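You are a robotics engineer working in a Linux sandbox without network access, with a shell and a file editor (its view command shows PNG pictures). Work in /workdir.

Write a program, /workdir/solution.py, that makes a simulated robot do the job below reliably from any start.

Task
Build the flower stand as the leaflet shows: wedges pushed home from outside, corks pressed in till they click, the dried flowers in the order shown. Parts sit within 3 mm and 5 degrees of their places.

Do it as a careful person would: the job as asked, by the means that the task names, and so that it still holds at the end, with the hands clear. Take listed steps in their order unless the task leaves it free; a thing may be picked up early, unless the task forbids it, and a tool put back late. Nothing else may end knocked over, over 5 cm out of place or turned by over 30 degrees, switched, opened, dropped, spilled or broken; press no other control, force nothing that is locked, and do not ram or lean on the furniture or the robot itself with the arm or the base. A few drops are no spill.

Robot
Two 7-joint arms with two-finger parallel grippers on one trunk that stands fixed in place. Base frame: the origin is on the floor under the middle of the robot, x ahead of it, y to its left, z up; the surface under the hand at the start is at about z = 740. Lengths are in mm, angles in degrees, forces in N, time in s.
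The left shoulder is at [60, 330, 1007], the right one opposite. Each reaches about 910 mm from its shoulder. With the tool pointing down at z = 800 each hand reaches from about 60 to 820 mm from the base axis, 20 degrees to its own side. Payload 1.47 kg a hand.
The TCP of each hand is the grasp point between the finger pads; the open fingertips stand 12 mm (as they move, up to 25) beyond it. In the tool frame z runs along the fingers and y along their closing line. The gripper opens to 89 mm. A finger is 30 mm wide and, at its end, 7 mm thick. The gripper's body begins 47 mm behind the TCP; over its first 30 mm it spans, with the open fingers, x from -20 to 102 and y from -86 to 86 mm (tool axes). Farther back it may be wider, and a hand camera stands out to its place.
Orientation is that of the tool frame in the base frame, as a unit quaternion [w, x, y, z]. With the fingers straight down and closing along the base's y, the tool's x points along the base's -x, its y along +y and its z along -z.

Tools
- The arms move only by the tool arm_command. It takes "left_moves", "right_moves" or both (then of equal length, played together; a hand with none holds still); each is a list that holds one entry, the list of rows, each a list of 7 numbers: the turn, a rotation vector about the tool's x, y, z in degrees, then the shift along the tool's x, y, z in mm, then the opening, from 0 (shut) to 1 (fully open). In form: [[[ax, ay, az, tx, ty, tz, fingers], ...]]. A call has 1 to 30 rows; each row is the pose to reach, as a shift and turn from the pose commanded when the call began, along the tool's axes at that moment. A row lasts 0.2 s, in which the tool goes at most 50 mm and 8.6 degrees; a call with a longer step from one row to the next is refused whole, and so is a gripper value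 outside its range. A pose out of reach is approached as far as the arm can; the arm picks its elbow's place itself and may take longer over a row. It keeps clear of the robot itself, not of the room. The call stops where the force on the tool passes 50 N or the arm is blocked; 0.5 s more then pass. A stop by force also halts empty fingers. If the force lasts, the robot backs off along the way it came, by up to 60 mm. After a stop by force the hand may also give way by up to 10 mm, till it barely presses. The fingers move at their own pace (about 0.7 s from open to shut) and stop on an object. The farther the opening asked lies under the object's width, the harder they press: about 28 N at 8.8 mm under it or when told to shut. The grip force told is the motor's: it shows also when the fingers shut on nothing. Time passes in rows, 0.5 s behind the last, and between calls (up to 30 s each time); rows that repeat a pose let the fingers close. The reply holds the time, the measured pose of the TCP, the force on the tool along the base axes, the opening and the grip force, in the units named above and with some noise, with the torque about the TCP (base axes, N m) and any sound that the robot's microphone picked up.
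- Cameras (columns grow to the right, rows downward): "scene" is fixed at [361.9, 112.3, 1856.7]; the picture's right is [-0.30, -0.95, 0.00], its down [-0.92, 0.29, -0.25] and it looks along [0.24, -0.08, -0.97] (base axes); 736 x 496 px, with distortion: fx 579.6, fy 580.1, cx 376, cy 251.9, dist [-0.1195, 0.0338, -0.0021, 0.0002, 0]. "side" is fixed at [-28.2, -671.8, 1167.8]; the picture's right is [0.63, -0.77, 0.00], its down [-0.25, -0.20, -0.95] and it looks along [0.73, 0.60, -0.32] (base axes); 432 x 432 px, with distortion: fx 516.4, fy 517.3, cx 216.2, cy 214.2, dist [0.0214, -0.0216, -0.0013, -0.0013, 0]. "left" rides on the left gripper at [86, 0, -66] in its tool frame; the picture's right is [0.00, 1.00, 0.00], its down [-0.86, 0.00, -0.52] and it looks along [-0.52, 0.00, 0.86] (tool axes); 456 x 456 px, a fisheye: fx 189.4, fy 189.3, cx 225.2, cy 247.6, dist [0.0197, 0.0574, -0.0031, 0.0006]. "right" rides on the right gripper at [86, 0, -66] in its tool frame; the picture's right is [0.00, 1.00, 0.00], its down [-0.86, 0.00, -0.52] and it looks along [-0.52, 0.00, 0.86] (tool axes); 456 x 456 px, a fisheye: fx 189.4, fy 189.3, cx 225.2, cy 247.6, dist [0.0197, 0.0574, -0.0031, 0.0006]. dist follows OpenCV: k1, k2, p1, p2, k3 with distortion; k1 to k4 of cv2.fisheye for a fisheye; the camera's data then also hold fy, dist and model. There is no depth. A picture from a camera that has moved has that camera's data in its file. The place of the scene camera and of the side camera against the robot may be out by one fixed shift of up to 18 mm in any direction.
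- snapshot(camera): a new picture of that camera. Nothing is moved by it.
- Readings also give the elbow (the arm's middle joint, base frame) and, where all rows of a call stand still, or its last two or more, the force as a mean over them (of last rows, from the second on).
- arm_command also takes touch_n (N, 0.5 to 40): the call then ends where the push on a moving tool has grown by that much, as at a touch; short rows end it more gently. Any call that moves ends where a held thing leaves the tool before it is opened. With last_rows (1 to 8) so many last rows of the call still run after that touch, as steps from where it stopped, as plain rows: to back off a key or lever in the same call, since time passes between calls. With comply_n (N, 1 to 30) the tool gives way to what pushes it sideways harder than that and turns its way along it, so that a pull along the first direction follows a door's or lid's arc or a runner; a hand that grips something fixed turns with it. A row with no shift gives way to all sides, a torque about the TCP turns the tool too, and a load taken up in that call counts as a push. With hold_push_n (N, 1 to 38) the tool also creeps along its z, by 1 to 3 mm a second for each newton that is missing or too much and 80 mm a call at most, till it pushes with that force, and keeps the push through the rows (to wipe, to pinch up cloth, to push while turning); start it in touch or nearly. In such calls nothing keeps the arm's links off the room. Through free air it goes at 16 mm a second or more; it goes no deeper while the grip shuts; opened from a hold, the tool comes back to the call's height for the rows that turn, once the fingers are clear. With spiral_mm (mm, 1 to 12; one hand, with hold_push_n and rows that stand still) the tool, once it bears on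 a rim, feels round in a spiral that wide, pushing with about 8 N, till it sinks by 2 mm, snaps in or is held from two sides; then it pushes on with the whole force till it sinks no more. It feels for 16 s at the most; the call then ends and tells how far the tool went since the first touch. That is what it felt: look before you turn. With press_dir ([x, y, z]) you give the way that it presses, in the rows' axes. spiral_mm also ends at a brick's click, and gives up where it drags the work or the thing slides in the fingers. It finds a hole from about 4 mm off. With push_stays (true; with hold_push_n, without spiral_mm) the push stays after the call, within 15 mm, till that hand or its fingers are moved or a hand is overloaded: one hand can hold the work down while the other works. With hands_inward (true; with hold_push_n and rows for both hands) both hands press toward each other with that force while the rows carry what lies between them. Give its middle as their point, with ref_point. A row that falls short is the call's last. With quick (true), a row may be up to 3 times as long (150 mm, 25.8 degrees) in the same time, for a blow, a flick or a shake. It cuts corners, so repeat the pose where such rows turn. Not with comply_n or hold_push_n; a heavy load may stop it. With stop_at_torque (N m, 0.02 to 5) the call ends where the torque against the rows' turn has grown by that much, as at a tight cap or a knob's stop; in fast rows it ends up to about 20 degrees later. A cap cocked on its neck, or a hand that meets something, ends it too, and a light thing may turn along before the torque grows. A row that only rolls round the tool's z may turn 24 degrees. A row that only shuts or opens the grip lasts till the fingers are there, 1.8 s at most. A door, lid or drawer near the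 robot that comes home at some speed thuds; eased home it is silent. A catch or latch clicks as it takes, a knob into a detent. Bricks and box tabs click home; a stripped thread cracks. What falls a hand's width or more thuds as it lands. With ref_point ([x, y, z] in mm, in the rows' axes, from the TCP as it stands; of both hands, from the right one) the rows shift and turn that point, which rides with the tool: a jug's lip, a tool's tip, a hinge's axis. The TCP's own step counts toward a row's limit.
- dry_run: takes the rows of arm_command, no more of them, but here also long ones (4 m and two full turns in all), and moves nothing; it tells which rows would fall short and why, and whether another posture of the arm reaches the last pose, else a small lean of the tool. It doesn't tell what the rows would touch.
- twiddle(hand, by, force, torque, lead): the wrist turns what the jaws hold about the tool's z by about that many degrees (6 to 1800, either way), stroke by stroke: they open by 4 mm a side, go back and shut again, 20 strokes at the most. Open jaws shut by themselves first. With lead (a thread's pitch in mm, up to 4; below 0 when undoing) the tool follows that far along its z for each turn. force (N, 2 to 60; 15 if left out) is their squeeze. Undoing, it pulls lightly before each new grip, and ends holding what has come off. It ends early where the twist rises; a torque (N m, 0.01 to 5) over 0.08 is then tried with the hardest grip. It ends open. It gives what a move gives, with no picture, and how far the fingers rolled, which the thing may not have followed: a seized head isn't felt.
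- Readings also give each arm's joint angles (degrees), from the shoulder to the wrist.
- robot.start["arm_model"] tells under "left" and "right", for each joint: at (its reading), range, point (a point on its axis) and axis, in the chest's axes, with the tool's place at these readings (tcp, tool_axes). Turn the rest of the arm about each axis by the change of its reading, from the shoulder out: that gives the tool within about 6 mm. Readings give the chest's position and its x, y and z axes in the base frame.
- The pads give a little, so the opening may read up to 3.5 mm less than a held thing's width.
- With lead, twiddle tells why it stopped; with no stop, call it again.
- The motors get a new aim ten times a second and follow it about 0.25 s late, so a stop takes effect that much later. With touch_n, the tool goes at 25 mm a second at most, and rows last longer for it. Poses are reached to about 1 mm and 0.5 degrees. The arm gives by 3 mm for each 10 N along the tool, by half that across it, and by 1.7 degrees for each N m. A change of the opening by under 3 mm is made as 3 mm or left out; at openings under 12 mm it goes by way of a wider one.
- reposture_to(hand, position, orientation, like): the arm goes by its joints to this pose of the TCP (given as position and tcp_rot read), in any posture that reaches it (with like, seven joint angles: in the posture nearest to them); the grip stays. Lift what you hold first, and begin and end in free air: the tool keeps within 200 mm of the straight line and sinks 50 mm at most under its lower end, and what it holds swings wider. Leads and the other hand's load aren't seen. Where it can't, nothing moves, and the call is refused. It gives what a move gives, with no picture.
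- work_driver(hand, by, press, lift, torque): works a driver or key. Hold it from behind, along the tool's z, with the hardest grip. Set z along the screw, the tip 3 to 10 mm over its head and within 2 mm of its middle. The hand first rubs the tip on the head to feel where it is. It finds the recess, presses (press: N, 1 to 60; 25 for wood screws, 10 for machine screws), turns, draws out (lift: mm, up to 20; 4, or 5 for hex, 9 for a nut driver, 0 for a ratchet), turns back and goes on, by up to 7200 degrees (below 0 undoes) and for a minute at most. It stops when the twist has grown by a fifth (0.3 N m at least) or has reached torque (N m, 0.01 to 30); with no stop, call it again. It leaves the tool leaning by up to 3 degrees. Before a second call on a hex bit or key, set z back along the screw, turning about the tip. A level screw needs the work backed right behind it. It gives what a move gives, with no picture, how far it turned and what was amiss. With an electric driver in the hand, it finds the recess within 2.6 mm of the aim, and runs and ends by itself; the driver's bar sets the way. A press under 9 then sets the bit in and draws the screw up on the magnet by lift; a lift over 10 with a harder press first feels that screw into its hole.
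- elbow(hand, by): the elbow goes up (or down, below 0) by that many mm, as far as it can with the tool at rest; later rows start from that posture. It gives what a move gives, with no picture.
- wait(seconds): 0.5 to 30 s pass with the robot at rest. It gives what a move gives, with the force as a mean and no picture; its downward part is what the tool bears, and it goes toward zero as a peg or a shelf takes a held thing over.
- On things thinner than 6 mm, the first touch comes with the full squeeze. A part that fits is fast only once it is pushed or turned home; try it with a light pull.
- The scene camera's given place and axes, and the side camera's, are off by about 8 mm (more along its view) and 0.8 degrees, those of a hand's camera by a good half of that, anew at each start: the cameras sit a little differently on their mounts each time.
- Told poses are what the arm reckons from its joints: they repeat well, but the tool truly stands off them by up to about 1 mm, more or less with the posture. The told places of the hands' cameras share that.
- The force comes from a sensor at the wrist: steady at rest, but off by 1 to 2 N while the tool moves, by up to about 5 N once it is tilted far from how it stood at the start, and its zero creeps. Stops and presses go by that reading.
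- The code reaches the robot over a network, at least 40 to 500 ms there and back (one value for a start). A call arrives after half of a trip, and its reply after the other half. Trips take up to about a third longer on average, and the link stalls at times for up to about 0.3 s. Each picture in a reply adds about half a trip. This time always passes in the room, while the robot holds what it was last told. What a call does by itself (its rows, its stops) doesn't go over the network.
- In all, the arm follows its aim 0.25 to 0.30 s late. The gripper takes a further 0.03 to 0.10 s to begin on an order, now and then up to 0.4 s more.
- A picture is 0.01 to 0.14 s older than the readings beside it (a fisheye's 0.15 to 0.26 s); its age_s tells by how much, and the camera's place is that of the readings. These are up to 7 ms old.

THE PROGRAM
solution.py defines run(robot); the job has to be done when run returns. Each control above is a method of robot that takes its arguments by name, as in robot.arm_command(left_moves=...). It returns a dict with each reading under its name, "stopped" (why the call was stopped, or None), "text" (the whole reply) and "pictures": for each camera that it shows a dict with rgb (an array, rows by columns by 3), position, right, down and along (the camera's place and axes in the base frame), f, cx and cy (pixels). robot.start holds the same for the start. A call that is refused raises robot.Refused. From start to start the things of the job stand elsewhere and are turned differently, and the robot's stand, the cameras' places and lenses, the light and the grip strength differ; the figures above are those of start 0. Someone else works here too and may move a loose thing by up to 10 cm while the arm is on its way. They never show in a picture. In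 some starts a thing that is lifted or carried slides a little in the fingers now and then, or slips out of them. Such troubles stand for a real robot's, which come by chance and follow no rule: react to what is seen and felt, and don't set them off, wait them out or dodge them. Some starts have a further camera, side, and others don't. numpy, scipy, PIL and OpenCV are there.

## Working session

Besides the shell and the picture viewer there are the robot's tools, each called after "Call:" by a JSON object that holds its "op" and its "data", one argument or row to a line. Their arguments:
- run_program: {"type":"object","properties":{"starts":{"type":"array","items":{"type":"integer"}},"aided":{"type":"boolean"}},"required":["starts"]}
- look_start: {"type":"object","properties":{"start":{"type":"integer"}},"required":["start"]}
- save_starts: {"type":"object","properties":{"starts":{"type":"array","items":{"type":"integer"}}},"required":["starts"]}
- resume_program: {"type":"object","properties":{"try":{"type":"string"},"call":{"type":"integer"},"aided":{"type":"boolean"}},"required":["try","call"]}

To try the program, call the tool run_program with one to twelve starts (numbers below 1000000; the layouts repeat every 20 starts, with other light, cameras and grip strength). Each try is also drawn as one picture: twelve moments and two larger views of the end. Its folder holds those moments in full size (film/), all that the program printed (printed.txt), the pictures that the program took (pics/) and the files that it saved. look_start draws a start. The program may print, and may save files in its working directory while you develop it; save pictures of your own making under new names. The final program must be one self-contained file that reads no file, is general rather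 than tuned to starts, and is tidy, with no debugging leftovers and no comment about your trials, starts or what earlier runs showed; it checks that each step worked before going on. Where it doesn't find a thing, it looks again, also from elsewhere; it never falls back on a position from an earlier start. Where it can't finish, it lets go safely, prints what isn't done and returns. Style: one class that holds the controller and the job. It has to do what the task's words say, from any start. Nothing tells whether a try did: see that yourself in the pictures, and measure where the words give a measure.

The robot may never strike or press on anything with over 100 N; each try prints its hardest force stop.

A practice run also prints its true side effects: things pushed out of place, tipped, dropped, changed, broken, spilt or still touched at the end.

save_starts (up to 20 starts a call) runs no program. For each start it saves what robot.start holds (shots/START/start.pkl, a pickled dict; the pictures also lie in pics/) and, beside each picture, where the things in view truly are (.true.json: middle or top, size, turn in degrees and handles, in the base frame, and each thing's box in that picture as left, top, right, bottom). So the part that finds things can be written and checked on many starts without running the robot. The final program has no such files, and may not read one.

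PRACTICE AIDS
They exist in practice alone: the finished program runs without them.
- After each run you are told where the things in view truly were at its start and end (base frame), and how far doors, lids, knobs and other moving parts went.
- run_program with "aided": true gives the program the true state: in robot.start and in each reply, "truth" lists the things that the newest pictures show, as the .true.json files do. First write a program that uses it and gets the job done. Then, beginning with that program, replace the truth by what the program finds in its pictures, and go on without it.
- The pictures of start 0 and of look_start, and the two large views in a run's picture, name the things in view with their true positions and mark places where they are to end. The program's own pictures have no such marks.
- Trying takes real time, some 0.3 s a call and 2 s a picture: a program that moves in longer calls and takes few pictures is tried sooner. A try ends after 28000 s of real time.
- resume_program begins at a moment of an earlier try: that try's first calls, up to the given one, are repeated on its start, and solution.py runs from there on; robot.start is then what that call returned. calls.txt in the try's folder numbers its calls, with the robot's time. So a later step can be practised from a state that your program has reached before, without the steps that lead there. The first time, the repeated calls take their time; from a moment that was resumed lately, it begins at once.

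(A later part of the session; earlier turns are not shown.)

```bash
cd /workdir; W=210 ./lg.py 13 108 585 760 | cut -c1-210 | head -90; grep -n "cork" runs/013_start108/log.txt | grep -v "search" | sed -n 1,3p | cut -c1-2500
```

```text
586 #252 r r13 t3 [743.4 -305. 836.7] l0 w 34.7
587 #253 r r1 [743.3 -305.2 836.6] l0 w 24.5
589 #254 r r5 [743.3 -304.3 881.1] l0 w 24.5
594 #255 l r22 [258.8 458.4 1079.6] l0 w 34.7
598 #256 r r14 [652.8 -51.6 1032.5] l0 w 24.5
601 #257 r r14 [516. 136. 936.9] l0 w 24.5
#258Lr  k52 slid 0.41 0.49 [0.2 0.6 -1.1] [-0.1 -0.9 -0.]
 sight 0.66 0.64 moved 1.5 plin 0.78/108 pale 0.76/71 dark 0.67/30 post 0.31/28 tube 0.03/1 wedg 0.39/35 tube 0.41/54
 sight plinth (518.8 68.1 751.2) y-71 t0L ERR[-0.2 0.1 0.2 y-0 t0] | tube (516.2 135.6 886.2) y94 t0L ERR[-0.8 -0.4 -0.8 y0 t0]
603 #259 r r3 [516.5 137.1 929.9] l0 w 24.5
606 #260 r r15 t5 [514.9 136.8 858.5] l0 F [-0.1, -1.0, 3.5] w 24.5
 lowered tube left 2.7 [0. 0. 0.]
609 #261 r r7 [515. 137.1 915.4] l0 w 35.3
#262Lr  k53 sight 0.60 0.58 moved 0.5 plin 0.76/123 pale 0.73/115 dark 0.63/24 post 0.45/41 tube 0.22/19 tube 0.22/24 tube 0.29/39 tube 0.28/15 wedg 0.33/42
 sight plinth (518.8 68.6 751.3) y-71 t0L ERR[-0.2 0.6 0.3 y-0 t0] | wedge (502.1 174.6 840.5) y109 t0L ERR[0.1 -1.4 0.5 y-0 t0]
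 check tube 0.29/-0.15
 PLAN cork right seat 3 cost 0.9 grasp 6 [593. -236. 760.]
619 #263 r r3 [515.1 137.5 965.1] l0 w 38.4
620 #264 r repost [599.9 -224.7 973.4] l15 w 38.4
622 #265 r r6 [600.8 -221.8 846.5] l15 w 38.4
#266Lr  k54 confirm cork edges 0.54 fill 0.79 moved 1.1
 confirm cork (593.5 -234.5 760.5) y61 t0L
625 #267 r r12 t3 [595.8 -231.5 806.1] l15 w 38.4 TOUCH11
626 #268 r r4 t4 [596. -231.3 806.1] l15 w 38.4 TOUCH2
628 #269 r r7 [602.7 -217.2 864.3] l15 w 38.4
 SETBACK the fingers missed the cork
634 #270 r r23 [527.1 -211.5 958.5] l25 w 88.7
#271Lr 639 #272 r r24 [577.4 -247.1 970.5] l0 w 88.7
#273Lr 645 #274 r r24 [581.7 -304.4 958.9] l25 w 88.7
#275Lr  k55 tray rail tray [0.38] [-0.3 0.4 -0.]
 search cork 306 273 [593.1 -235.3 760.5] fill 0.92 edges 0.65 True
 inspect parts tray LOST | bunny tail LOST | cork (593.1 -235.3 760.5) y61 t0L
 PLAN cork right seat 3 cost 1.2 grasp 0 [457. -254. 751.]
660 #276 r r20 [456.4 -253.1 836.] l0 w 37.5
#277Lr  k56 confirm cork edges 0.58 fill 0.80 moved 0.7
 confirm cork (456.2 -253.9 750.5) y152 t0L
663 #278 r r12 t3 [455.8 -253.7 776.6] l0 w 37.5
664 #279 r r1 [455.8 -253.7 776.8] l0 w 28.5
665 #280 r r5 [456.3 -253.9 822.4] l0 w 28.5
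670 #281 r r21 [557.8 12.5 899.6] l1 w 28.5
#282Lr  k57 slid 0.45 0.46 [0.1 -0.3 0.3] [0. -0. -0.]
 sight 0.53 0.50 moved 0.5 plin 0.71/95 pale 0.61/67 dark 0.32/38 post 0.08/3 post 0.51/56 tube 0.09/3 tube 0.18/31 wedg 0.32/51 cork 0.45/52
 sight plinth (519.0 69.0 751.1) y-71 t0L ERR[0.0 1.0 0.1 y-0 t0] | cork (557.8 12.0 873.5) y139 t1L
672 #283 r r3 [558. 13.2 892.9] l0 w 28.5
674 #284 r r4 t5 [557.7 13.6 882.7] l0 w 28.5 TOUCH4
 lowered cork left 5.0 [0. 0. 0.]
676 #285 r r7 [557. 12.9 942.4] l0 w 38.4
#286Lr  k58 sight 0.59 0.57 moved 0.6 plin 0.78/132 pale 0.68/94 dark 0.16/33 post 0.52/36 tube 0.34/31 tube 0.11/6 tube 0.25/11 cork 0.45/56 wedg 0.41/46
 sight plinth (518.9 69.6 751.1) y-71 t0L ERR[-0.1 1.6 0.1 y-0 t0] | wedge (501.1 176.6 840.4) y109 t0L ERR[-0.9 0.6 0.4 y-0 t0]
 check cork 0.45/0.86
679 #287 r r9 [560.3 7.7 931.7] l12 w 0.0
#288Lr  k59 sight 0.68 0.66 moved 1.0 plin 0.77/166 pale 0.78/123 dark 0.75/71 post 0.51/39 tube 0.29/24 tube 0.24/2 tube 0.29/21 cork 0.53/60 wedg 0.31/39
 sight plinth (519.6 69.1 751.6) y-71 t0L ERR[0.6 1.1 0.6 y-0 t0] | wedge (502.2 176.3 840.8) y109 t0L ERR[0.2 0.3 0.8 y-0 t0]
 check cork 0.53/0.86
683 #289 r r10 t3 [556.6 14.5 893.9] l12 w 0.0 TOUCH10
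684 #290 r r4 hold_push_n=16 [557.8 14.5 892.9] l12 F [0.9, -1.0, 14.7] w 0.0
686 #291 r r4 hold_push_n=27 [559.6 14. 891.8] l12 F [0.6, -1.8, 25.4] w 0.0
687 #292 r r4 hold_push_n=38 [561.9 14.1 891.1] l11 F [1.6, -2.3, 36.6] w 0.0 snap
689 #293 r r7 [553.3 11.8 909.1] l12 w 0.0
 pressed 38 True
 PLAN cork right seat 2 cost 0.8 grasp 0 [593. -235. 760.]
696 #294 r r17 [593.7 -235.3 846.3] l0 w 38.1
#295Lr  k60 confirm cork edges 0.61 fill 0.78 moved 0.2
 confirm cork (593.3 -235.3 760.5) y99 t0L
699 #296 r r14 t3 [593.4 -235.2 803.] l0 w 38.1 TOUCH12
700 #297 r r4 t4 [593.5 -235.3 802.9] l0 w 38.1 TOUCH3
702 #298 r r7 [592.5 -235.4 862.9] l0 w 38.1
 SETBACK the fingers missed the cork
706 #299 r r14 [603.7 -217.7 970.] l0 w 88.7
#300Lr 710 #301 r r18 [647.4 -280.8 959.8] l25 w 88.7
#302Lr 715 #303 r r18 [627.6 -174.1 959.1] l25 w 88.7
#304Lr  k61 tray rail tray [0.41] [0.8 0. 0.]
 search cork 269 260 [593.7 -235.1 760.5] fill 0.87 edges 0.61 True
 inspect parts tray LOST | bunny tail LOST | cork (593.7 -235.1 760.5) y176 t0L
 way out cork 855 [1.6] []
 way out cork 885 [1.] []
 way out cork 863 [2.9] []
 PLAN cork right seat 1 cost 1.6 grasp 6 [594. -235. 760.]
748 #305 r r12 [597.2 -220.7 847.2] l15 w 37.5
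#306Lr  k62 confirm cork edges 0.59 fill 0.81 moved 0.6
 confirm cork (593.5 -234.6 760.5) y74 t0L
751 #307 r r13 t3 [595.7 -232.1 806.1] l15 w 37.5 TOUCH11
752 #308 r r4 t4 [595.4 -231.7 806.1] l15 w 38.1 TOUCH2
754 #309 r r7 [599.5 -217.1 863.8] l15 w 37.5
 SETBACK the fingers missed the cork
760 #310 r r22 [527.4 -210.2 959.6] l25 w 88.7
#311Lr 
75:  34.4   survey plinth (570.0 44.5 751.0) y-154 t0L ERR[1.0 0.5 0.0 y0 t0] | pale rail (563.7 373.3 761.1) y-179 t0L ERR[0.7 0.3 0.1 y-0 t0] | dark rail (562.6 458.2 761.2) y1 t0L ERR[0.6 0.2 0.2 y-0 t0] | rail tray (600.3 -219.7 752.4) y-0 t0L | parts tray LOST | post (542.1 253.7 802.6) y-179 t0 ERR[0.1 0.7 0.6 y-0 t0] | post (488.3 258.0 802.7) y-28 t1 ERR[0.3 0.0 0.7 y1 t0] | lavender (702.6 -245.3 829.8) y54 t0L ERR[0.6 0.7 -0.2 y0 t-1] | billy button (702.6 -133.2 819.4) y86 t0L ERR[1.6 0.8 0.4 y0 t-1] | globe amaranth (702.3 -301.7 819.9) y-64 t0L ERR[1.3 0.3 -0.1 y0 t-1] | bunny tail LOST | tube (549.4 -86.8 786.0) y20 t0L ERR[0.4 -0.8 0.0 y0 t0] | tube (592.6 -110.4 794.0) y109 t0L ERR[0.6 -0.4 0.0 y0 t0] | tube (744.5 -306.3 786.0) y54 t0L ERR[0.5 -0.3 0.0 y0 t0] | tube (721.9 -87.6 786.0) y102 t0L ERR[-0.1 0.4 -0.0 y0 t0] | cork (669.4 -85.5 750.5) y120 t0L | cork (456.8 -254.1 750.5) y-39 t0L | cork (593.2 -235.6 760.5) y156 t0L | cork (565.6 -303.6 760.5) y-77 t0L | wedge (501.2 -357.7 743.0) y-158 t90L ERR[0.2 0.3 0.0 y0 t0] | wedge (462.1 -182.6 755.4) y167 t18L ERR[1.1 -0.6 0.4 y0 t-0] | sign (629.8 267.9 742.0) y0 t90L ERR[129.8 487.9 -21.0 y0 t90]
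536: 608.9 PLAN cork right seat 3 cost 0.9 grasp 6  [ 593. -236.  760.] 
542: 622.3 confirm cork edges 0.54 fill 0.79 moved 1.1
```

```bash
cd /workdir; cat replay.py; cat tmp/v.py
```

```text
"""rebuilds the builder's state at a kept moment of a real run"""
import sys,os,pickle,glob,re,types,json,copy,functools
os.environ['OMP_NUM_THREADS']=os.environ['OPENBLAS_NUM_THREADS']='1'
sys.path.insert(0,'/workdir')
import numpy as np,cv2,build
cv2.setNumThreads(1)
np.set_printoptions(suppress=True,linewidth=200,precision=2)
S=types.ModuleType('S'); src=build.build(); open('/workdir/tmp/sol.py','w').write(src); exec(compile(src,'/workdir/tmp/sol.py','exec'),S.__dict__)
globals().update({k:v for k,v in vars(S).items() if not k.startswith('_')})
from cam import tile,grid
from dev import overlay
NAMES={'plinth': 'stand plinth', 'post': 'stepped post', 'tube': 'glass tube', 'sign': 'slate sign', **{f: f + ' stem' for f in FLOWERS}}
@functools.lru_cache(None)
def kept(run,s):
    d=f'/workdir/runs/{run:03d}_start{s}'; f=open(d+'/kept.pkl','rb'); K={}
    while True:
        try: k=pickle.load(f); K[k['n']]=k
        except Exception: break
    calls=[int(m) for m in re.findall(r'#(\d+) look',open(d+'/log.txt').read())]
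    pics=sorted([p for p in glob.glob(d+'/pics/*.png') if not os.path.basename(p).startswith('000')],key=lambda p:int(os.path.basename(p).split('_')[0]))
    return Record(dir=d,K=K,pics=dict(zip(calls,pics)),n=(len(calls),len(pics)))
def starts(run): return sorted(int(d.split('start')[1]) for d in glob.glob(f'/workdir/runs/{run:03d}_start*'))
@functools.lru_cache(None)
def start0(l): return pickle.load(open(f'/workdir/shots/{l}/start.pkl','rb'))
class Quiet(StandBuilder):
    verbose=False
    def log(s,*a):
        s.lines.append(' '.join(map(str,a)))
        if s.verbose: print(*a)
    def keep(s,tag,views,**k): s.truth=[t for v in views for t in v.truth]
def restore(run,s,n,cls=Quiet):
    R=kept(run,s); k=R.K[n]; b=cls(Record(start=start0(s%20))); b.lines=[]
    b.mounts,b.whites=dict(k['mounts']),dict(k['whites']); b.breadth=list(k.get('breadth') or [y for t in k['things'] if t['pose'] is not None for y in carry(t['pose'],SHAPES[t['kind']].corners)[:,1]]); views=[]; b.edge=k.get('edge') or (452. if s%20 in (2,10,17) else 400.)
    for v in k['views']:
        p=R.pics[v['call']] if v['call'] else f"{R.dir}/pics/000_{v['hand']}.png"; h=v['hand']
        b.state={h+'_position':v['tool'][:3,3],h+'_tcp_rot':np.roll(Rotation.from_matrix(v['tool'][:3,:3]).as_quat(),1),h+'_grip_width':v['width']}
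        w=b.take_view(h,dict(v['lens'],rgb=cv2.imread(p)[...,::-1].copy())); w.truth=v['truth']; w.call=v['call']; views.append(w)
    b.state=k['state']; b.openings=dict(k['openings'])
    for t,o in zip(b.things,k['things']): vars(t).update(copy.deepcopy(o))
    if k['load']:
        l=k['load']; b.load=Record(**{'handicap':0,**l,'thing':b.things[l['thing']],'grasp':Record(**l['grasp'])})
    b.truth=[t for v in views for t in v.truth]
    return b,views,k
def centre(t): c=t.shape.corners; return carry(t.pose,(c.min(0)+c.max(0))/2)
def true_of(b,t):
    T=[x for x in b.truth if x['name']==NAMES.get(t.kind,t.kind)]
    return min(T,key=lambda x:norm(centre(t)-x['centre'])) if T else None
def show(b,v,things=None,at=None,r=110,size=456,plain=False):
    things=b.known() if things is None else things
    E=[] if plain else [b.visible_edges(v,t,b.known(t)) for t in things]; E=[e for e in E if len(e.chosen)]
    for e in E: b.measure_edges(e,1.5,e.thing.kind=='tube')
    return overlay(b,v,E,size/456,None if at is None else (b.project(v,np.asarray(at,float)),r),size)
def save(ims,cols=3,name='o'):
    h=max(i.shape[0] for i in ims); w=max(i.shape[1] for i in ims); rows=(len(ims)+cols-1)//cols; o=np.zeros((rows*h,min(cols,len(ims))*w,3),np.uint8)
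    for k,i in enumerate(ims): o[k//cols*h:k//cols*h+i.shape[0],k%cols*w:k%cols*w+i.shape[1]]=i
    cv2.imwrite(f'/workdir/tmp/{name}.png',o)
def label(im,t): cv2.putText(im,str(t),(4,16),0,.5,(0,0,0),3); cv2.putText(im,str(t),(4,16),0,.5,(255,255,255),1); return im
def logstate(run,s,t):
    """joints and widths of both hands as last logged before time t"""
    out={}
    for l in open(f'/workdir/runs/{run:03d}_start{s}/log.txt'):
        m=re.match(r'\s*([\d.]+)\s+#(\d+) ([lr]) (\w+).*?J \[([^\]]*)\].* w ([\d.]+)',l)
        if m and float(m[1])<=t: out[HANDS[m[3]=='r']]=(np.array(m[5].split(),float),float(m[6]))
    return out
def put(b,h,q,w):
    T=b.tool_poses(h,q[None])[0]; b.state=dict(b.state,**{h+'_position':T[:3,3],h+'_tcp_rot':np.roll(Rotation.from_matrix(T[:3,:3]).as_quat(),1),h+'_grip_width':w,h+'_joint angles':q})
"""v.py run start keep [r] : shows the views of a kept moment with the model"""
from replay import *
run,s=int(sys.argv[1]),int(sys.argv[2]); ims=[]
for a in sys.argv[3:]:
    if a=='plain': continue
    b,views,k=restore(run,s,int(a))
    for v in views: ims.append(label(show(b,v,plain='plain' in sys.argv),'%d k%s %s'%(s,a,k['tag'])))
save(ims[:9],3)
```

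```bash
cd /workdir; W=160 ./lg.py 13 108 0 36 q | cut -c1-160 | head -60; grep "laid out" runs/013_start108/log.txt | head -30; cat src/50_world.py; ./py tmp/v.py 13 108 1 plain
```

```text
34 k1 fingers left [0.3 0.45 0.18 0.45] [5.9 1.3 -5.4]
 fingers right [0.3 0.46 0.46 0.46] [4.4 3.3 -4.]
 search plinth 273 180 [569.9 46.2 750.9] fill 0.98 edges 0.61 True
 search pale rail 187 141 [561.9 373.4 761.] fill 0.79 edges 0.56 True
 fingers left [0.3 0.45 0.45 0.45] [-0.4 1.1 0.4]
 fingers right [0.3 0.46 0.46 0.46] [0.1 0.8 -1.5]
 search plinth 273 180 [569.6 45.1 751.] fill 0.99 edges 0.79 True
 search pale rail 194 145 [563.5 373.3 761.1] fill 0.81 edges 0.76 True
 laid out dark rail fill 0.66 edges 0.76
 search rail tray 464 346 [600.3 -219.7 752.4] fill 0.70 edges 0.35 True
 search rail tray 118 88 [588.5 365. 752.4] fill -0.10 edges 0.09 True
 search rail tray 30 30 [613. -558.6 752.4] fill 0.05 edges 0.06 True
 search parts tray 118 72 [569.9 324.8 763.5] fill -0.03 edges 0.10 True
 search parts tray 46 46 [627.2 -652. 763.5] fill -0.25 edges 0.10 True
 fingers left [0.3 0.46 0.46 0.46] [-0.1 0. 0.6]
 fingers right [0.3 0.46 0.46 0.46] [-0. 0.1 0.]
 search parts tray 114 71 [600.9 319. 763.5] fill -0.02 edges 0.07 True
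 search parts tray 43 43 [609.9 -594.8 763.5] fill -0.26 edges 0.14 True
 search post 618 151 [542.1 253.7 802.6] fill 0.96 edges 0.56 False
 search post 534 74 [488.3 258. 802.7] fill 0.88 edges 0.52 False
 search lavender 25 25 [702.6 -245.3 890.] fill 0.65 edges 0.33 True
 search billy button 37 37 [702.6 -133.2 879.] fill 0.71 edges 0.35 True
 search globe amaranth 34 32 [702.3 -301.7 879.5] fill 0.79 edges 0.42 True
 search bunny tail 321 47 [584.5 564.7 866.4] fill 0.82 edges 0.18 False
 search bunny tail 274 33 [699.7 -585. 874.7] fill 0.75 edges 0.13 False
 search bunny tail 241 29 [701.4 -189.7 886.] fill 0.46 edges 0.26 True
 search bunny tail 212 22 [571.9 519. 870.8] fill 0.62 edges 0.09 False
 search bunny tail 190 19 [702.4 -582.5 869.3] fill 0.66 edges 0.16 False
 tube ends 1.29
 search tube 313 174 [549.4 -86.8 786.] fill 0.83 edges 0.55 True
 search tube 215 76 [592.6 -110.4 794.] fill 0.65 edges 0.48 True
 tube ends 0.82
 search tube 139 73 [744.5 -306.3 786.] fill 0.91 edges 0.72 True
 tube ends 2.16
 search tube 66 66 [721.9 -87.6 786.] fill 0.87 edges 0.71 True
 search cork 1765 288 [669.4 -85.5 750.5] fill 0.93 edges 0.64 True
 search cork 1477 277 [456.8 -254.1 750.5] fill 0.90 edges 0.58 True
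 search cork 1200 181 [593.2 -235.6 760.5] fill 0.91 edges 0.60 True
 search cork 1019 123 [565.6 -303.6 760.5] fill 0.80 edges 0.61 True
 search wedge 121 69 [501.2 -357.7 743.] fill 0.64 edges 0.60 True
 search wedge 52 52 [462.1 -182.6 755.4] fill 0.32 edges 0.53 True
 search sign 2596 587 [588.7 279.4 759.] fill 0.96 edges 0.22 False
 search sign 2009 559 [666.6 294.3 761.] fill 0.97 edges 0.32 False
 search sign 1450 256 [578.4 299.4 785.2] fill 0.90 edges 0.15 False
 search sign 1194 239 [586.4 -546. 777.] fill 0.95 edges 0.29 False
 search sign 955 217 [629.8 267.9 742.] fill 0.87 edges 0.35 True
 survey plinth (570.0 44.5 751.0) y-154 t0L ERR[1.0 0.5 0.0 y0 t0] | pale rail (563.7 373.3 761.1) y-179 t0L ERR[0.7 0.3 0.1 y-0 t0] | dark rail (562.6 458.2 76
  34.4 laid out dark rail fill -1.00 edges 0.09
  34.4 laid out dark rail fill 0.66 edges 0.76
  34.4 laid out rail tray fill -0.06 edges 0.58
  34.4 laid out rail tray fill -1.01 edges 0.07

    # ------------------------------------------------------------ keeping track of where things are

    def known(self, *left_out):
        return [thing for thing in self.things if thing.pose is not None and not among(thing, left_out)]

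    def of_kind(self, kind):
        return [thing for thing in self.things if thing.kind == kind]

    def stand(self):
        """The plinth and all that has been put on it."""
        return [self.plinth, *[thing for thing in self.things if thing.seat is not None]]

    def search_points(self, kind, around, reach):
        """A grid of the points within reach of a place that a thing of that kind might fill."""
        model = SHAPES[kind]
        heights = {round(level + z - carry(rest, model.corners)[:, 2].min()) for rest in model.rests
                   for level in model.levels[:2] for z in [carry(rest, model.middle)[2]]}
        if kind in ('post', 'tube'):
            heights |= {25, 80}
        if reach < 400 and kind not in FLAT_THINGS:
            heights |= {30, 45, 60, 80, 100, 120, 135}
        step = np.clip(model.span / 6, 4, 12)
        points = np.stack(np.meshgrid(self.edge + np.arange(10, 480, step), np.arange(-700, 600, step),
                                      TABLE + np.array(sorted(heights))), -1).reshape(-1, 3)
        return points[norm(points[:, :2] - around[:2]) < reach].astype(np.float32)

    def find_lost(self, views, around, reach, kinds=KIT):
        """Searches the views, within reach of a place, for the things whose whereabouts are unknown."""
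        for view in views:
            self.cover(view, self.known())
        for kind in dict.fromkeys(kinds):
            lost = [thing for thing in self.of_kind(kind) if thing.pose is None]
            found = self.as_laid_out(kind, views) if lost and kind in LAID_OUT else []
            if lost and not found:
                found = self.search(kind, len(lost), views, self.known(), self.search_points(kind, around, reach))
            for thing, match in zip(lost, found):
                thing.pose, thing.level = match.pose, match.level

    def as_laid_out(self, kind, views):
        """The thing in its place on the tray, if the views show it there."""
        holder, places = LAID_OUT[kind]
        holder, fits = self.of_kind(holder)[0], []
        for place in places * (holder.pose is not None):
            thing = Record(kind=kind, shape=SHAPES[kind], pose=holder.pose @ place, level=kind not in FLOWERS)
            if thing.level:
                free, stages = freedom([thing], thing.pose, (1, 0.6, 0.1), (0.1, 0.05, 0.5)), STAGES[2:]
            else:
                free, stages = freedom([thing], thing.pose @ shift(z=25), 0.3, (2, 2, 0.1)), STAGES
            fits.append(self.rate(thing, self.best_views(views, self.middle(thing), 5), free, stages, self.known()))
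            self.log('laid out', kind, 'fill %.2f edges %.2f' % (thing.fill, thing.edges))  #DBG
        found = sorted([thing for thing in fits if thing.edges > 0.22 and (thing.fill > 0.2 or kind == 'sign')],
                       key=lambda thing: -thing.score)[:1]
        for view in views:
            self.cover(view, found, afresh=False)
        return found

    def sight_fingers(self, hand, views):
        """Shifts a camera on its mount till the open fingers lie where its pictures show them."""
        black = 1 - 2 * np.minimum(np.max([view.shades[..., 0] for view in views], 0), 1)
        fingers, nothing = Record(pose=pose(), shape=OPEN_FINGERS), Record(pose=shift(z=-1000), shape=OPEN_FINGERS)
        fits = [(0.3, self.mounts[hand])]
        for aside in (0, -10, 10):
            view = Record(pose=moved(self.mounts[hand], aside * Y), lens=views[0].lens, rgb=views[0].rgb,
                          colours={'black': black}, gripper=nothing)
            samples = self.fit([fingers], [view], [freedom([view], None, 6, 0.01)], OUTLINE_STAGES)
            fits.append((self.agreement(samples, [fingers]), view.pose))
        mount = max(fits, key=lambda fit: fit[0])[1]
        self.log('fingers', hand, np.round([fit[0] for fit in fits], 2), (inverse(self.mounts[hand]) @ mount)[:3, 3].round(1))  #DBG
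        for view in views:
            view.pose = view.pose @ inverse(self.mounts[hand]) @ mount
        self.mounts[hand] = mount

    def calibrate(self, views):
        """Finds the large things and, by them and the fingers, how the cameras truly sit on the hands."""
        own = {hand: [view for view in views if view.hand == hand] for hand in HANDS}
        for hand in HANDS:
            self.sight_fingers(hand, own[hand])
        self.find_edge(views)
        for hand in HANDS:
            self.balance_white(hand, own[hand])
        for self.sure, kinds, stages in ((0.0, LARGE_THINGS[:2], [(reach, True) for reach in (12, 10, 8, 6, 4, 3)]),
                                         (0.4, LARGE_THINGS, [(reach, False) for reach in (5, 4, 3, 2, 2, 1.5)])):
            for thing in self.things:
                thing.pose = None
            self.find_lost(views, np.zeros(3), np.inf, kinds)
            mounts = [freedom(own[hand], None, 0.5, 0.7) for hand in HANDS]
            shakes = [freedom([view], None, 0.3, 0.08) for view in views]
            places = [freedom([thing], thing.pose, (8, 8, 0.05), (0.02, 0.02, 3)) for thing in self.known()]
            self.fit(self.known(), views, mounts + shakes + places, stages)
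            for hand, mount in zip(HANDS, mounts):
                self.mounts[hand] = self.mounts[hand] @ mount.motion
                self.sight_fingers(hand, own[hand])
            self.find_edge(views)
```

View /workdir/tmp/o.png

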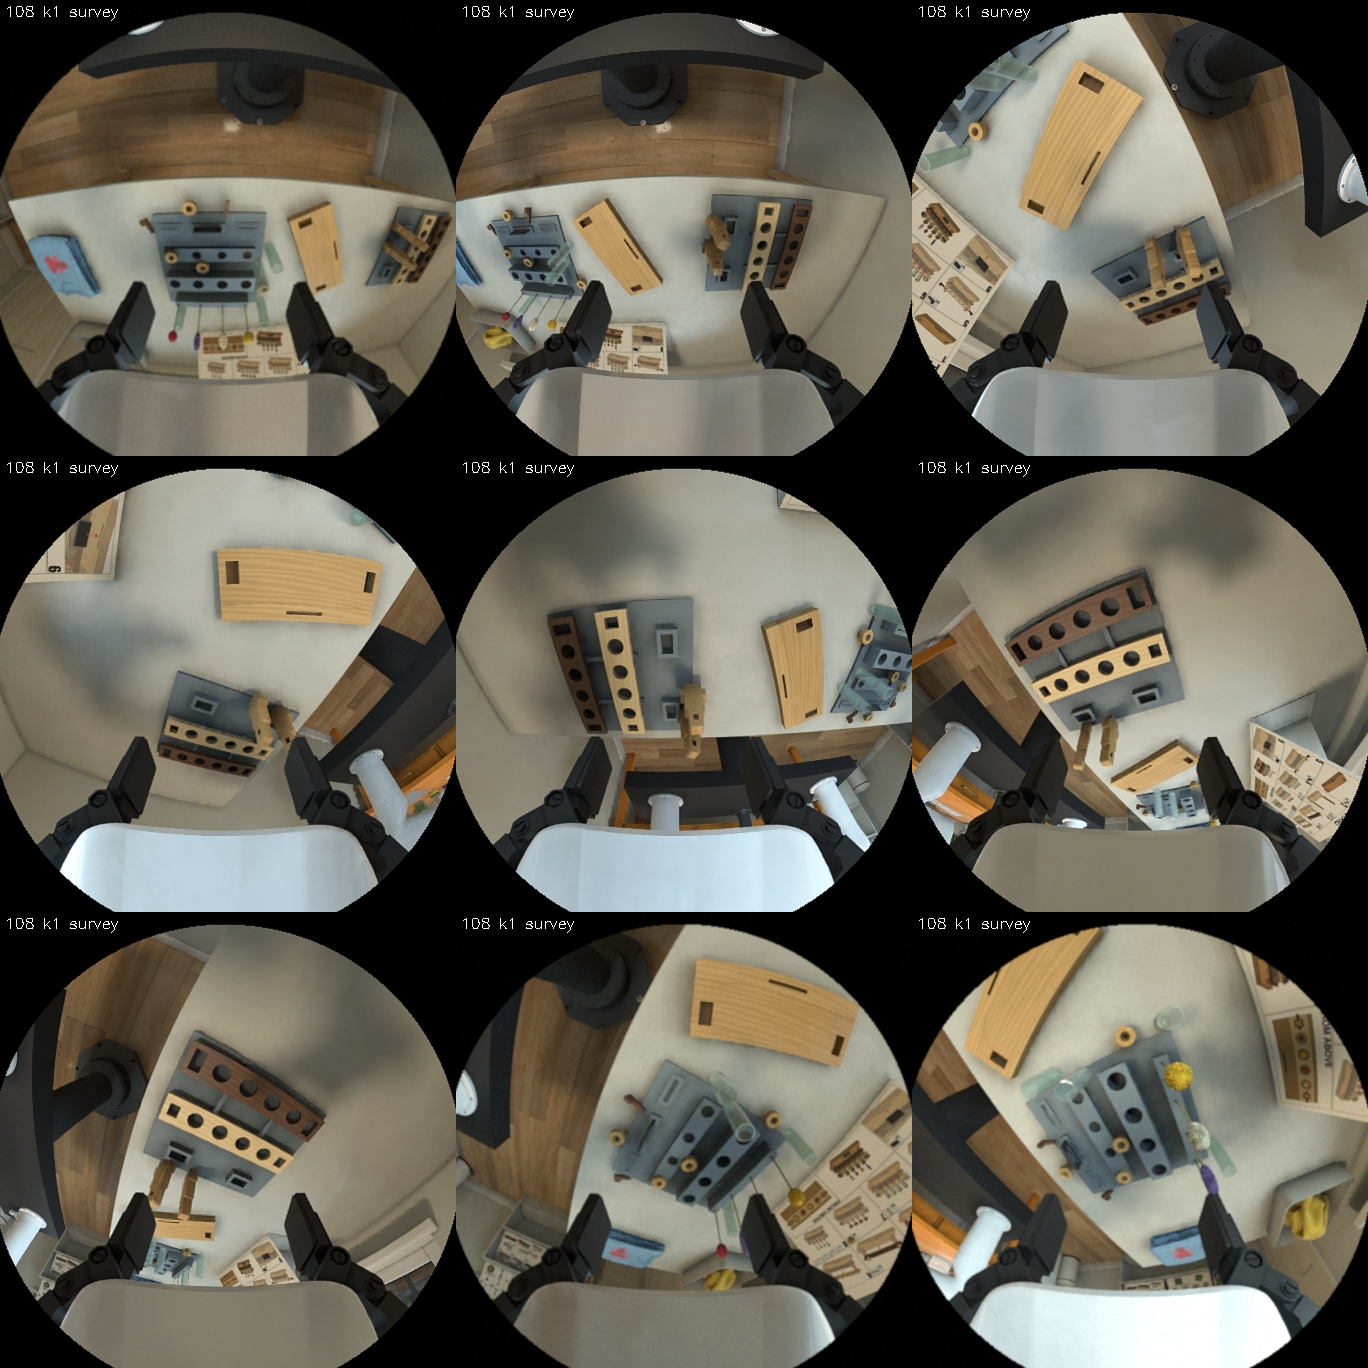

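```bash
cd /workdir; cat src/14_tint.py src/40_see.py
```

```text
# ---------------------------------------------------------------- colours

SHADES = np.array([[0.33, 0.34, 0.33], [1, -1, 0], [-0.5, -0.5, 1]], np.float32)
TINTS = np.array([[1, 0, -1], [-0.5, 1, -0.5], [0, 1, 0]], np.float32)


def above(limit, softness, warm=0.0, green=0.0, light=0.0):
    """A soft bound on a pixel's tints, which are logarithms measured against the table's colour."""
    return np.array([warm, green, light, -limit], np.float32) / softness


def below(limit, softness, **tints):
    return -above(limit, softness, **tints)


COLOURS = {
    'oak': [above(0.17, 0.07, warm=1), above(-0.025, 0.015, green=1, warm=-0.06), below(0.2, 0.04, green=1)],
    'walnut': [above(0.09, 0.05, warm=1), below(-0.017, 0.012, green=1, warm=-0.04), above(-0.18, 0.04, green=1),
               below(-0.1, 0.2, light=1)],
    'glass': [above(0.028, 0.015, green=1), above(0.035, 0.015, green=1, warm=-0.2), below(0.2, 0.04, green=1),
              above(-0.34, 0.05, warm=1)],
    'slate': [below(-0.075, 0.04, warm=1, light=0.03), below(0.035, 0.015, green=1), above(-0.06, 0.02, green=1)],
    'purple': [below(-0.13, 0.05, green=1), below(0.1, 0.1, warm=1)],
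    'yellow': [above(0.22, 0.06, green=1), above(0.5, 0.1, warm=1)],
    'crimson': [below(-0.2, 0.06, green=1), above(0.25, 0.1, warm=1)],
    'cream': [above(0.018, 0.01, green=1), above(0.01, 0.04, warm=1), below(0.3, 0.05, warm=1)],
}

# The stages of a fit: how many pixels far it looks for an edge, and whether by colour or else by shade.
FINE_STAGES = [(4, False), (3, False), (2, False), (1.5, False)]
STAGES = [(5, True), (3, True), (3, False), (2, False), (1.5, False)]
COLOUR_STAGES = [(reach, True) for reach, _ in STAGES]
SHADE_STAGES = [(8, False), (6, False), *FINE_STAGES]
OUTLINE_STAGES = [(reach, True) for reach in (20, 16, 12, 8, 5, 3, 2, 1.5)]
WIDE_STAGES = [(14, True), (12, True), (10, True), (7, True), *STAGES]

    # ------------------------------------------------------------ cameras

    def take_view(self, hand, picture):
        """A hand camera's picture, with the camera's pose as the calibrated mount gives it."""
        left, _, right = np.linalg.svd(np.c_[picture['right'], picture['down'], picture['along']])
        self.mounts.setdefault(hand, inverse(self.tool(hand)) @ pose(picture['position'], left @ right))
        rgb = cv2.GaussianBlur(picture['rgb'].astype(np.float32), (0, 0), 0.6)
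        gripper = Record(pose=self.tool(hand), shape=gripper_shape(round(self.width(hand))))
        view = Record(hand=hand, pose=gripper.pose @ self.mounts[hand], lens=picture, rgb=rgb, gripper=gripper,
                      shades=cv2.transform(rgb, SHADES) / np.percentile(rgb[60:280, 80:-80], 80), colours={})
        if hand not in self.rays:
            self.rays[hand] = self.pixel_rays(view)
        return view

    def pixel_rays(self, view):
        """The rays of every second pixel in the camera's axes; they are zero outside the picture's circle."""
        lens, (rows, columns) = view.lens, view.rgb.shape[:2]
        pixels = np.stack(np.meshgrid(np.arange(0.5, columns, 2), np.arange(0.5, rows, 2)), -1)
        flat = (pixels - (lens['cx'], lens['cy'])) / (lens['f'], lens['fy'])
        angles = np.linspace(0, 1.5, 300)
        angle = np.interp(norm(flat), angles * np.polyval([*lens['dist'][::-1], 1], angles ** 2), angles)[..., None]
        rays = np.concatenate([unit(flat) * np.sin(angle), np.cos(angle)], -1)
        return (rays * self.in_picture(view, pixels)[..., None]).astype(np.float32)

    @staticmethod
    def project(view, points):
        lens, camera = view.lens, view.pose.astype(points.dtype)
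        local = (points - camera[:3, 3]) @ camera[:3, :3]
        off_axis = np.sqrt(local[..., 0] ** 2 + local[..., 1] ** 2) + 1e-6
        angle = np.minimum(np.arctan2(off_axis, local[..., 2]), 1.5)
        (k1, k2, k3, k4), square = map(float, lens['dist']), angle * angle
        scale = angle * (1 + square * (k1 + square * (k2 + square * (k3 + square * k4)))) / off_axis
        return np.stack([lens['f'] * scale * local[..., 0] + lens['cx'],
                         lens['fy'] * scale * local[..., 1] + lens['cy']], -1).astype(np.float32)

    @staticmethod
    def in_picture(view, pixels):
        size = np.array(view.rgb.shape[1::-1])
        return ((norm(pixels - (view.lens['cx'], view.lens['cy'])) < 0.5 * size[0])
                & (pixels > 5).all(-1) & (pixels < size - 6).all(-1))

    @staticmethod
    def depth(eye, rays, things, margin):
        """How far each ray from the eye goes before it meets one of the things."""
        result = np.full(len(rays), np.inf)
        for thing in things:
            toward = carry(thing.pose, thing.shape.middle) - eye
            along = rays @ toward
            gap = toward @ toward - (thing.shape.radius + 4) ** 2
            near = gap < np.maximum(along, 0) ** 2
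            if near.any():
                result[near] = np.minimum(result[near], first_hit(
                    thing.shape.solids, carry(inverse(thing.pose), eye), rays[near] @ thing.pose[:3, :3], margin))
        return result

    def find_edge(self, views):
        """Measures how far ahead the table begins: there the views show a step in shade all along."""
        ahead = np.arange(300.0, 560)
        ground = np.stack(np.meshgrid(ahead, np.arange(-500.0, 500, 10), TABLE), -1)[:, :, 0]
        steps = counts = 0
        for view in views:
            pixels = self.project(view, ground)
            seen = self.in_picture(view, pixels) & (pixels[..., 1] < 290) & (norm(ground - view.pose[:3, 3]) < 450)
            shades, seen = sample(view.shades, pixels), seen[:, 8:] & seen[:, :-8]
            steps += (np.minimum(norm(shades[:, 8:] - shades[:, :-8]), 0.15) * seen).sum(0)
            counts += seen.sum(0)
        self.edge = ahead[4 + np.argmax(np.convolve(steps / (counts + 20), np.hanning(15), 'same'))]

    def balance_white(self, hand, views):
        """Takes the commonest bright colour that the camera saw on the table for neutral."""
        ground = np.meshgrid(self.edge + np.arange(30, 430, 8), np.arange(-600.0, 600, 8), TABLE)
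        ground = np.stack(ground, -1).reshape(-1, 3)
        colours = []
        for view in views:
            pixels = self.project(view, ground)
            column, row = pixels[self.in_picture(view, pixels) & (pixels[:, 1] < 290)].astype(int).T
            colours.append(view.rgb[row, column] + 1)
        colours = np.concatenate(colours)
        colours = colours[(colours[:, 1] > np.percentile(colours[:, 1], 40)) & (colours.max(1) < 250)]
        tints = np.log(colours) @ TINTS[:2].T
        alike = np.ones(len(tints), bool)
        for _ in range(4):
            alike = (np.abs(tints - np.median(tints[alike], 0)) < (0.1, 0.03)).all(1)
        self.whites[hand] = np.median(colours[alike], 0).astype(np.float32)

    def colour_map(self, view, colour):
        """How much each pixel speaks for (1) or against (-1) that colour."""
        if not view.colours:
            smooth = cv2.GaussianBlur(view.rgb, (0, 0), 0.7) / self.whites[view.hand]
            red, green, blue = cv2.split(np.log(smooth + 0.03))
            red = np.where(view.rgb[..., 0] > 248, np.maximum(red, green + np.minimum(green - blue, 0.2)), red)
            view.tints = cv2.transform(cv2.merge([red, green, blue]), TINTS)
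        if colour not in view.colours:
            bounds = cv2.split(cv2.transform(view.tints, np.array(COLOURS[colour])))
            votes = np.clip(np.minimum.reduce(bounds), -1, 1)
            view.colours[colour] = (votes + cv2.erode(votes, None)) / 2 if colour == 'oak' else votes
        return view.colours[colour]

    # ------------------------------------------------------------ fitting models to pictures

    def visible_edges(self, view, thing, others):
        """The edge samples of the thing that the view should show, and how far each can be trusted."""
        model, eye = thing.shape.edges, view.pose[:3, 3]
        rays = model.points - carry(inverse(thing.pose), eye)
        distance = norm(rays)
        rays = rays / distance[:, None]
        facing = -dot(model.normals, rays[:, None])
        wide = model.widths * facing * (view.lens['f'] / distance)[:, None]
        outline = (facing[:, 0] > 0) != (facing[:, 1] > 0)
        crease = ~model.smooth & (facing > 0).all(1)
        chosen = np.flatnonzero((outline | crease) & (np.abs(dot(rays, model.tangents)) < 0.95))
        chosen = chosen[self.in_picture(view, self.project(view, carry(thing.pose, model.points[chosen])))]
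        world = rays[chosen] @ thing.pose[:3, :3].T
        free = np.minimum(self.depth(eye, world, [thing, *others], -0.7), self.depth(eye, world, [view.gripper], 2.0))
        chosen = chosen[free > distance[chosen]]
        narrow = ~model.smooth & (np.where(outline, wide.max(1), wide.min(1)) < 3.5)
        trust = np.where(narrow, np.where(outline, 0.4, 0.15), 1.0)
        return Record(view=view, thing=thing, chosen=chosen, outline=outline[chosen], trust=trust[chosen])

    def measure_edges(self, edges, reach, by_colour):
        """Finds how many pixels each edge sample lies from the edge in the picture, and how clear that is."""
        view, model, place = edges.view, edges.thing.shape.edges, edges.thing.pose
        points, tangents = carry(place, model.points[edges.chosen]), model.tangents[edges.chosen] @ place[:3, :3].T
        rays = points - view.pose[:3, 3]
        across = unit(np.cross(rays, tangents))
        across *= np.sign(dot(across, model.normals[edges.chosen].sum(1) @ place[:3, :3].T))[:, None]
        pixel = norm(rays)[:, None] / view.lens['f']
        at = self.project(view, points)
        step = self.project(view, points + pixel * across) - at
        aside = 1.3 * unit(self.project(view, points + pixel * tangents) - at)
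        offsets = np.arange(-reach - 1.5, reach + 1.6, 0.5, dtype=np.float32)
        line = at[:, None] + offsets[:, None] * step[:, None]
        picture = self.colour_map(view, edges.thing.shape.colour) if by_colour else view.shades
        strips = [sample(picture, line + side * aside[:, None]) for side in (-1, 0, 1)]
        profile = sum(strips) / 3
        if by_colour:
            slope = np.maximum(profile[:, :-4] - profile[:, 4:], 0) * edges.outline[:, None] * 0.3
        else:
            slope = norm(profile[:, 4:] - profile[:, :-4])
        peaks = (slope[:, 1:-1] >= slope[:, :-2]) & (slope[:, 1:-1] > slope[:, 2:])
        best = 1 + np.argmax(peaks * np.sqrt(slope[:, 1:-1]) * np.exp(-(offsets[3:-3] / reach) ** 2), 1)
        rows = np.arange(len(best))
        before, top, after = (slope[rows, best + k] for k in (-1, 0, 1))
        edges.offset = offsets[best + 2] + 0.25 * np.clip((after - before) / (2 * top - before - after + 1e-6), -1, 1)
        slant = 0 if by_colour else norm((strips[2] - strips[0])[rows, best + 2])
        edges.clear = peaks[rows, best - 1] * top ** 2 / (top ** 2 + 2 * slant ** 2 + 0.05 ** 2)
        edges.points, edges.across = points, across / pixel

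    def fit(self, things, views, freedoms, stages, others=()):
        """Moves things and cameras, as far as the freedoms let them, till the models' edges lie on the pictures'.

        Returns the edge samples as last measured.
        """
        spread = np.concatenate([free.spread for free in freedoms])
        total, samples = np.zeros(len(spread)), []
        for number, (reach, by_colour) in enumerate(stages):
            if number % 2 == 0:
                samples = [self.visible_edges(view, thing, [each for each in (*things, *others) if each is not thing])
                           for view in views for thing in things]
                samples = [edges for edges in samples if len(edges.chosen)]
            if not samples:
                break
            for edges in samples:
                self.measure_edges(edges, reach, by_colour)
            slopes = np.concatenate([np.concatenate([self.edge_slopes(edges, free) for free in freedoms], 1)
                                     for edges in samples])
            offsets = np.concatenate([edges.offset for edges in samples])
            weights = np.concatenate([edges.clear * edges.trust for edges in samples])
            change = np.zeros(len(spread))
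            for scale in (reach, reach / 2, reach / 3, reach / 3):
                weighted = slopes.T * (weights / (1 + ((offsets - slopes @ change) / scale) ** 2) ** 2)
                change = np.linalg.solve(weighted @ slopes + np.diag(spread ** -2.0),
                                         weighted @ offsets - total / spread ** 2)
            total += change
            for edges, moves in zip(samples, np.split(slopes @ change, np.cumsum([len(e.chosen) for e in samples]))):
                edges.offset -= moves
            for free, twist in zip(freedoms, change.reshape(-1, 6)):
                motion = pose(twist[:3]) @ turn(twist[3:], 1)
                free.motion = free.motion @ motion
                for member in free.members:
                    frame = member.pose if free.frame is None else free.frame
                    member.pose = frame @ motion @ inverse(frame) @ member.pose
                if free.frame is not None:
                    free.frame = moved(free.frame, free.frame[:3, :3] @ twist[:3])
        return samples

    @staticmethod
    def agreement(samples, things):
        """The share of the things' edges that the pictures bear out."""
        samples = [edges for edges in samples if among(edges.thing, things)]
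        borne = sum(edges.trust @ (edges.clear * np.exp(-edges.offset ** 2)) for edges in samples)
        return borne / (sum(edges.trust.sum() for edges in samples) + 5)

    @staticmethod
    def edge_slopes(edges, free):
        """How many pixels the edge samples move for each mm and degree of a freedom."""
        for member, sign in ((edges.thing, 1), (edges.view, -1)):
            if among(member, free.members):
                frame = member.pose if free.frame is None else free.frame
                across = sign * edges.across @ frame[:3, :3]
                return np.c_[across, np.radians(np.cross(carry(inverse(frame), edges.points), across))]
        return np.zeros((len(edges.chosen), 6))

    def fill(self, thing, views):
        """By what share more of the thing's area in view shows its colour than not."""
        points, normals = carry(thing.pose, thing.shape.faces.points), thing.shape.faces.normals @ thing.pose[:3, :3].T
        gain = total = 0
        for view in views:
            eye, pixels = view.pose[:3, 3], self.project(view, points)
            rays = unit(points - eye)
            free = self.depth(eye, rays, [*self.known(thing), view.gripper], 0.5) > norm(points - eye) - 2
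            areas = np.maximum(-dot(normals, rays), 0) * free * self.in_picture(view, pixels)
            areas *= np.minimum(1, 250 / norm(points - eye)) ** 6
            gain += areas @ sample(self.colour_map(view, thing.shape.colour), pixels[None])[0]
            total += areas.sum()
        return gain / (total + norm(normals).sum() / 27)
```

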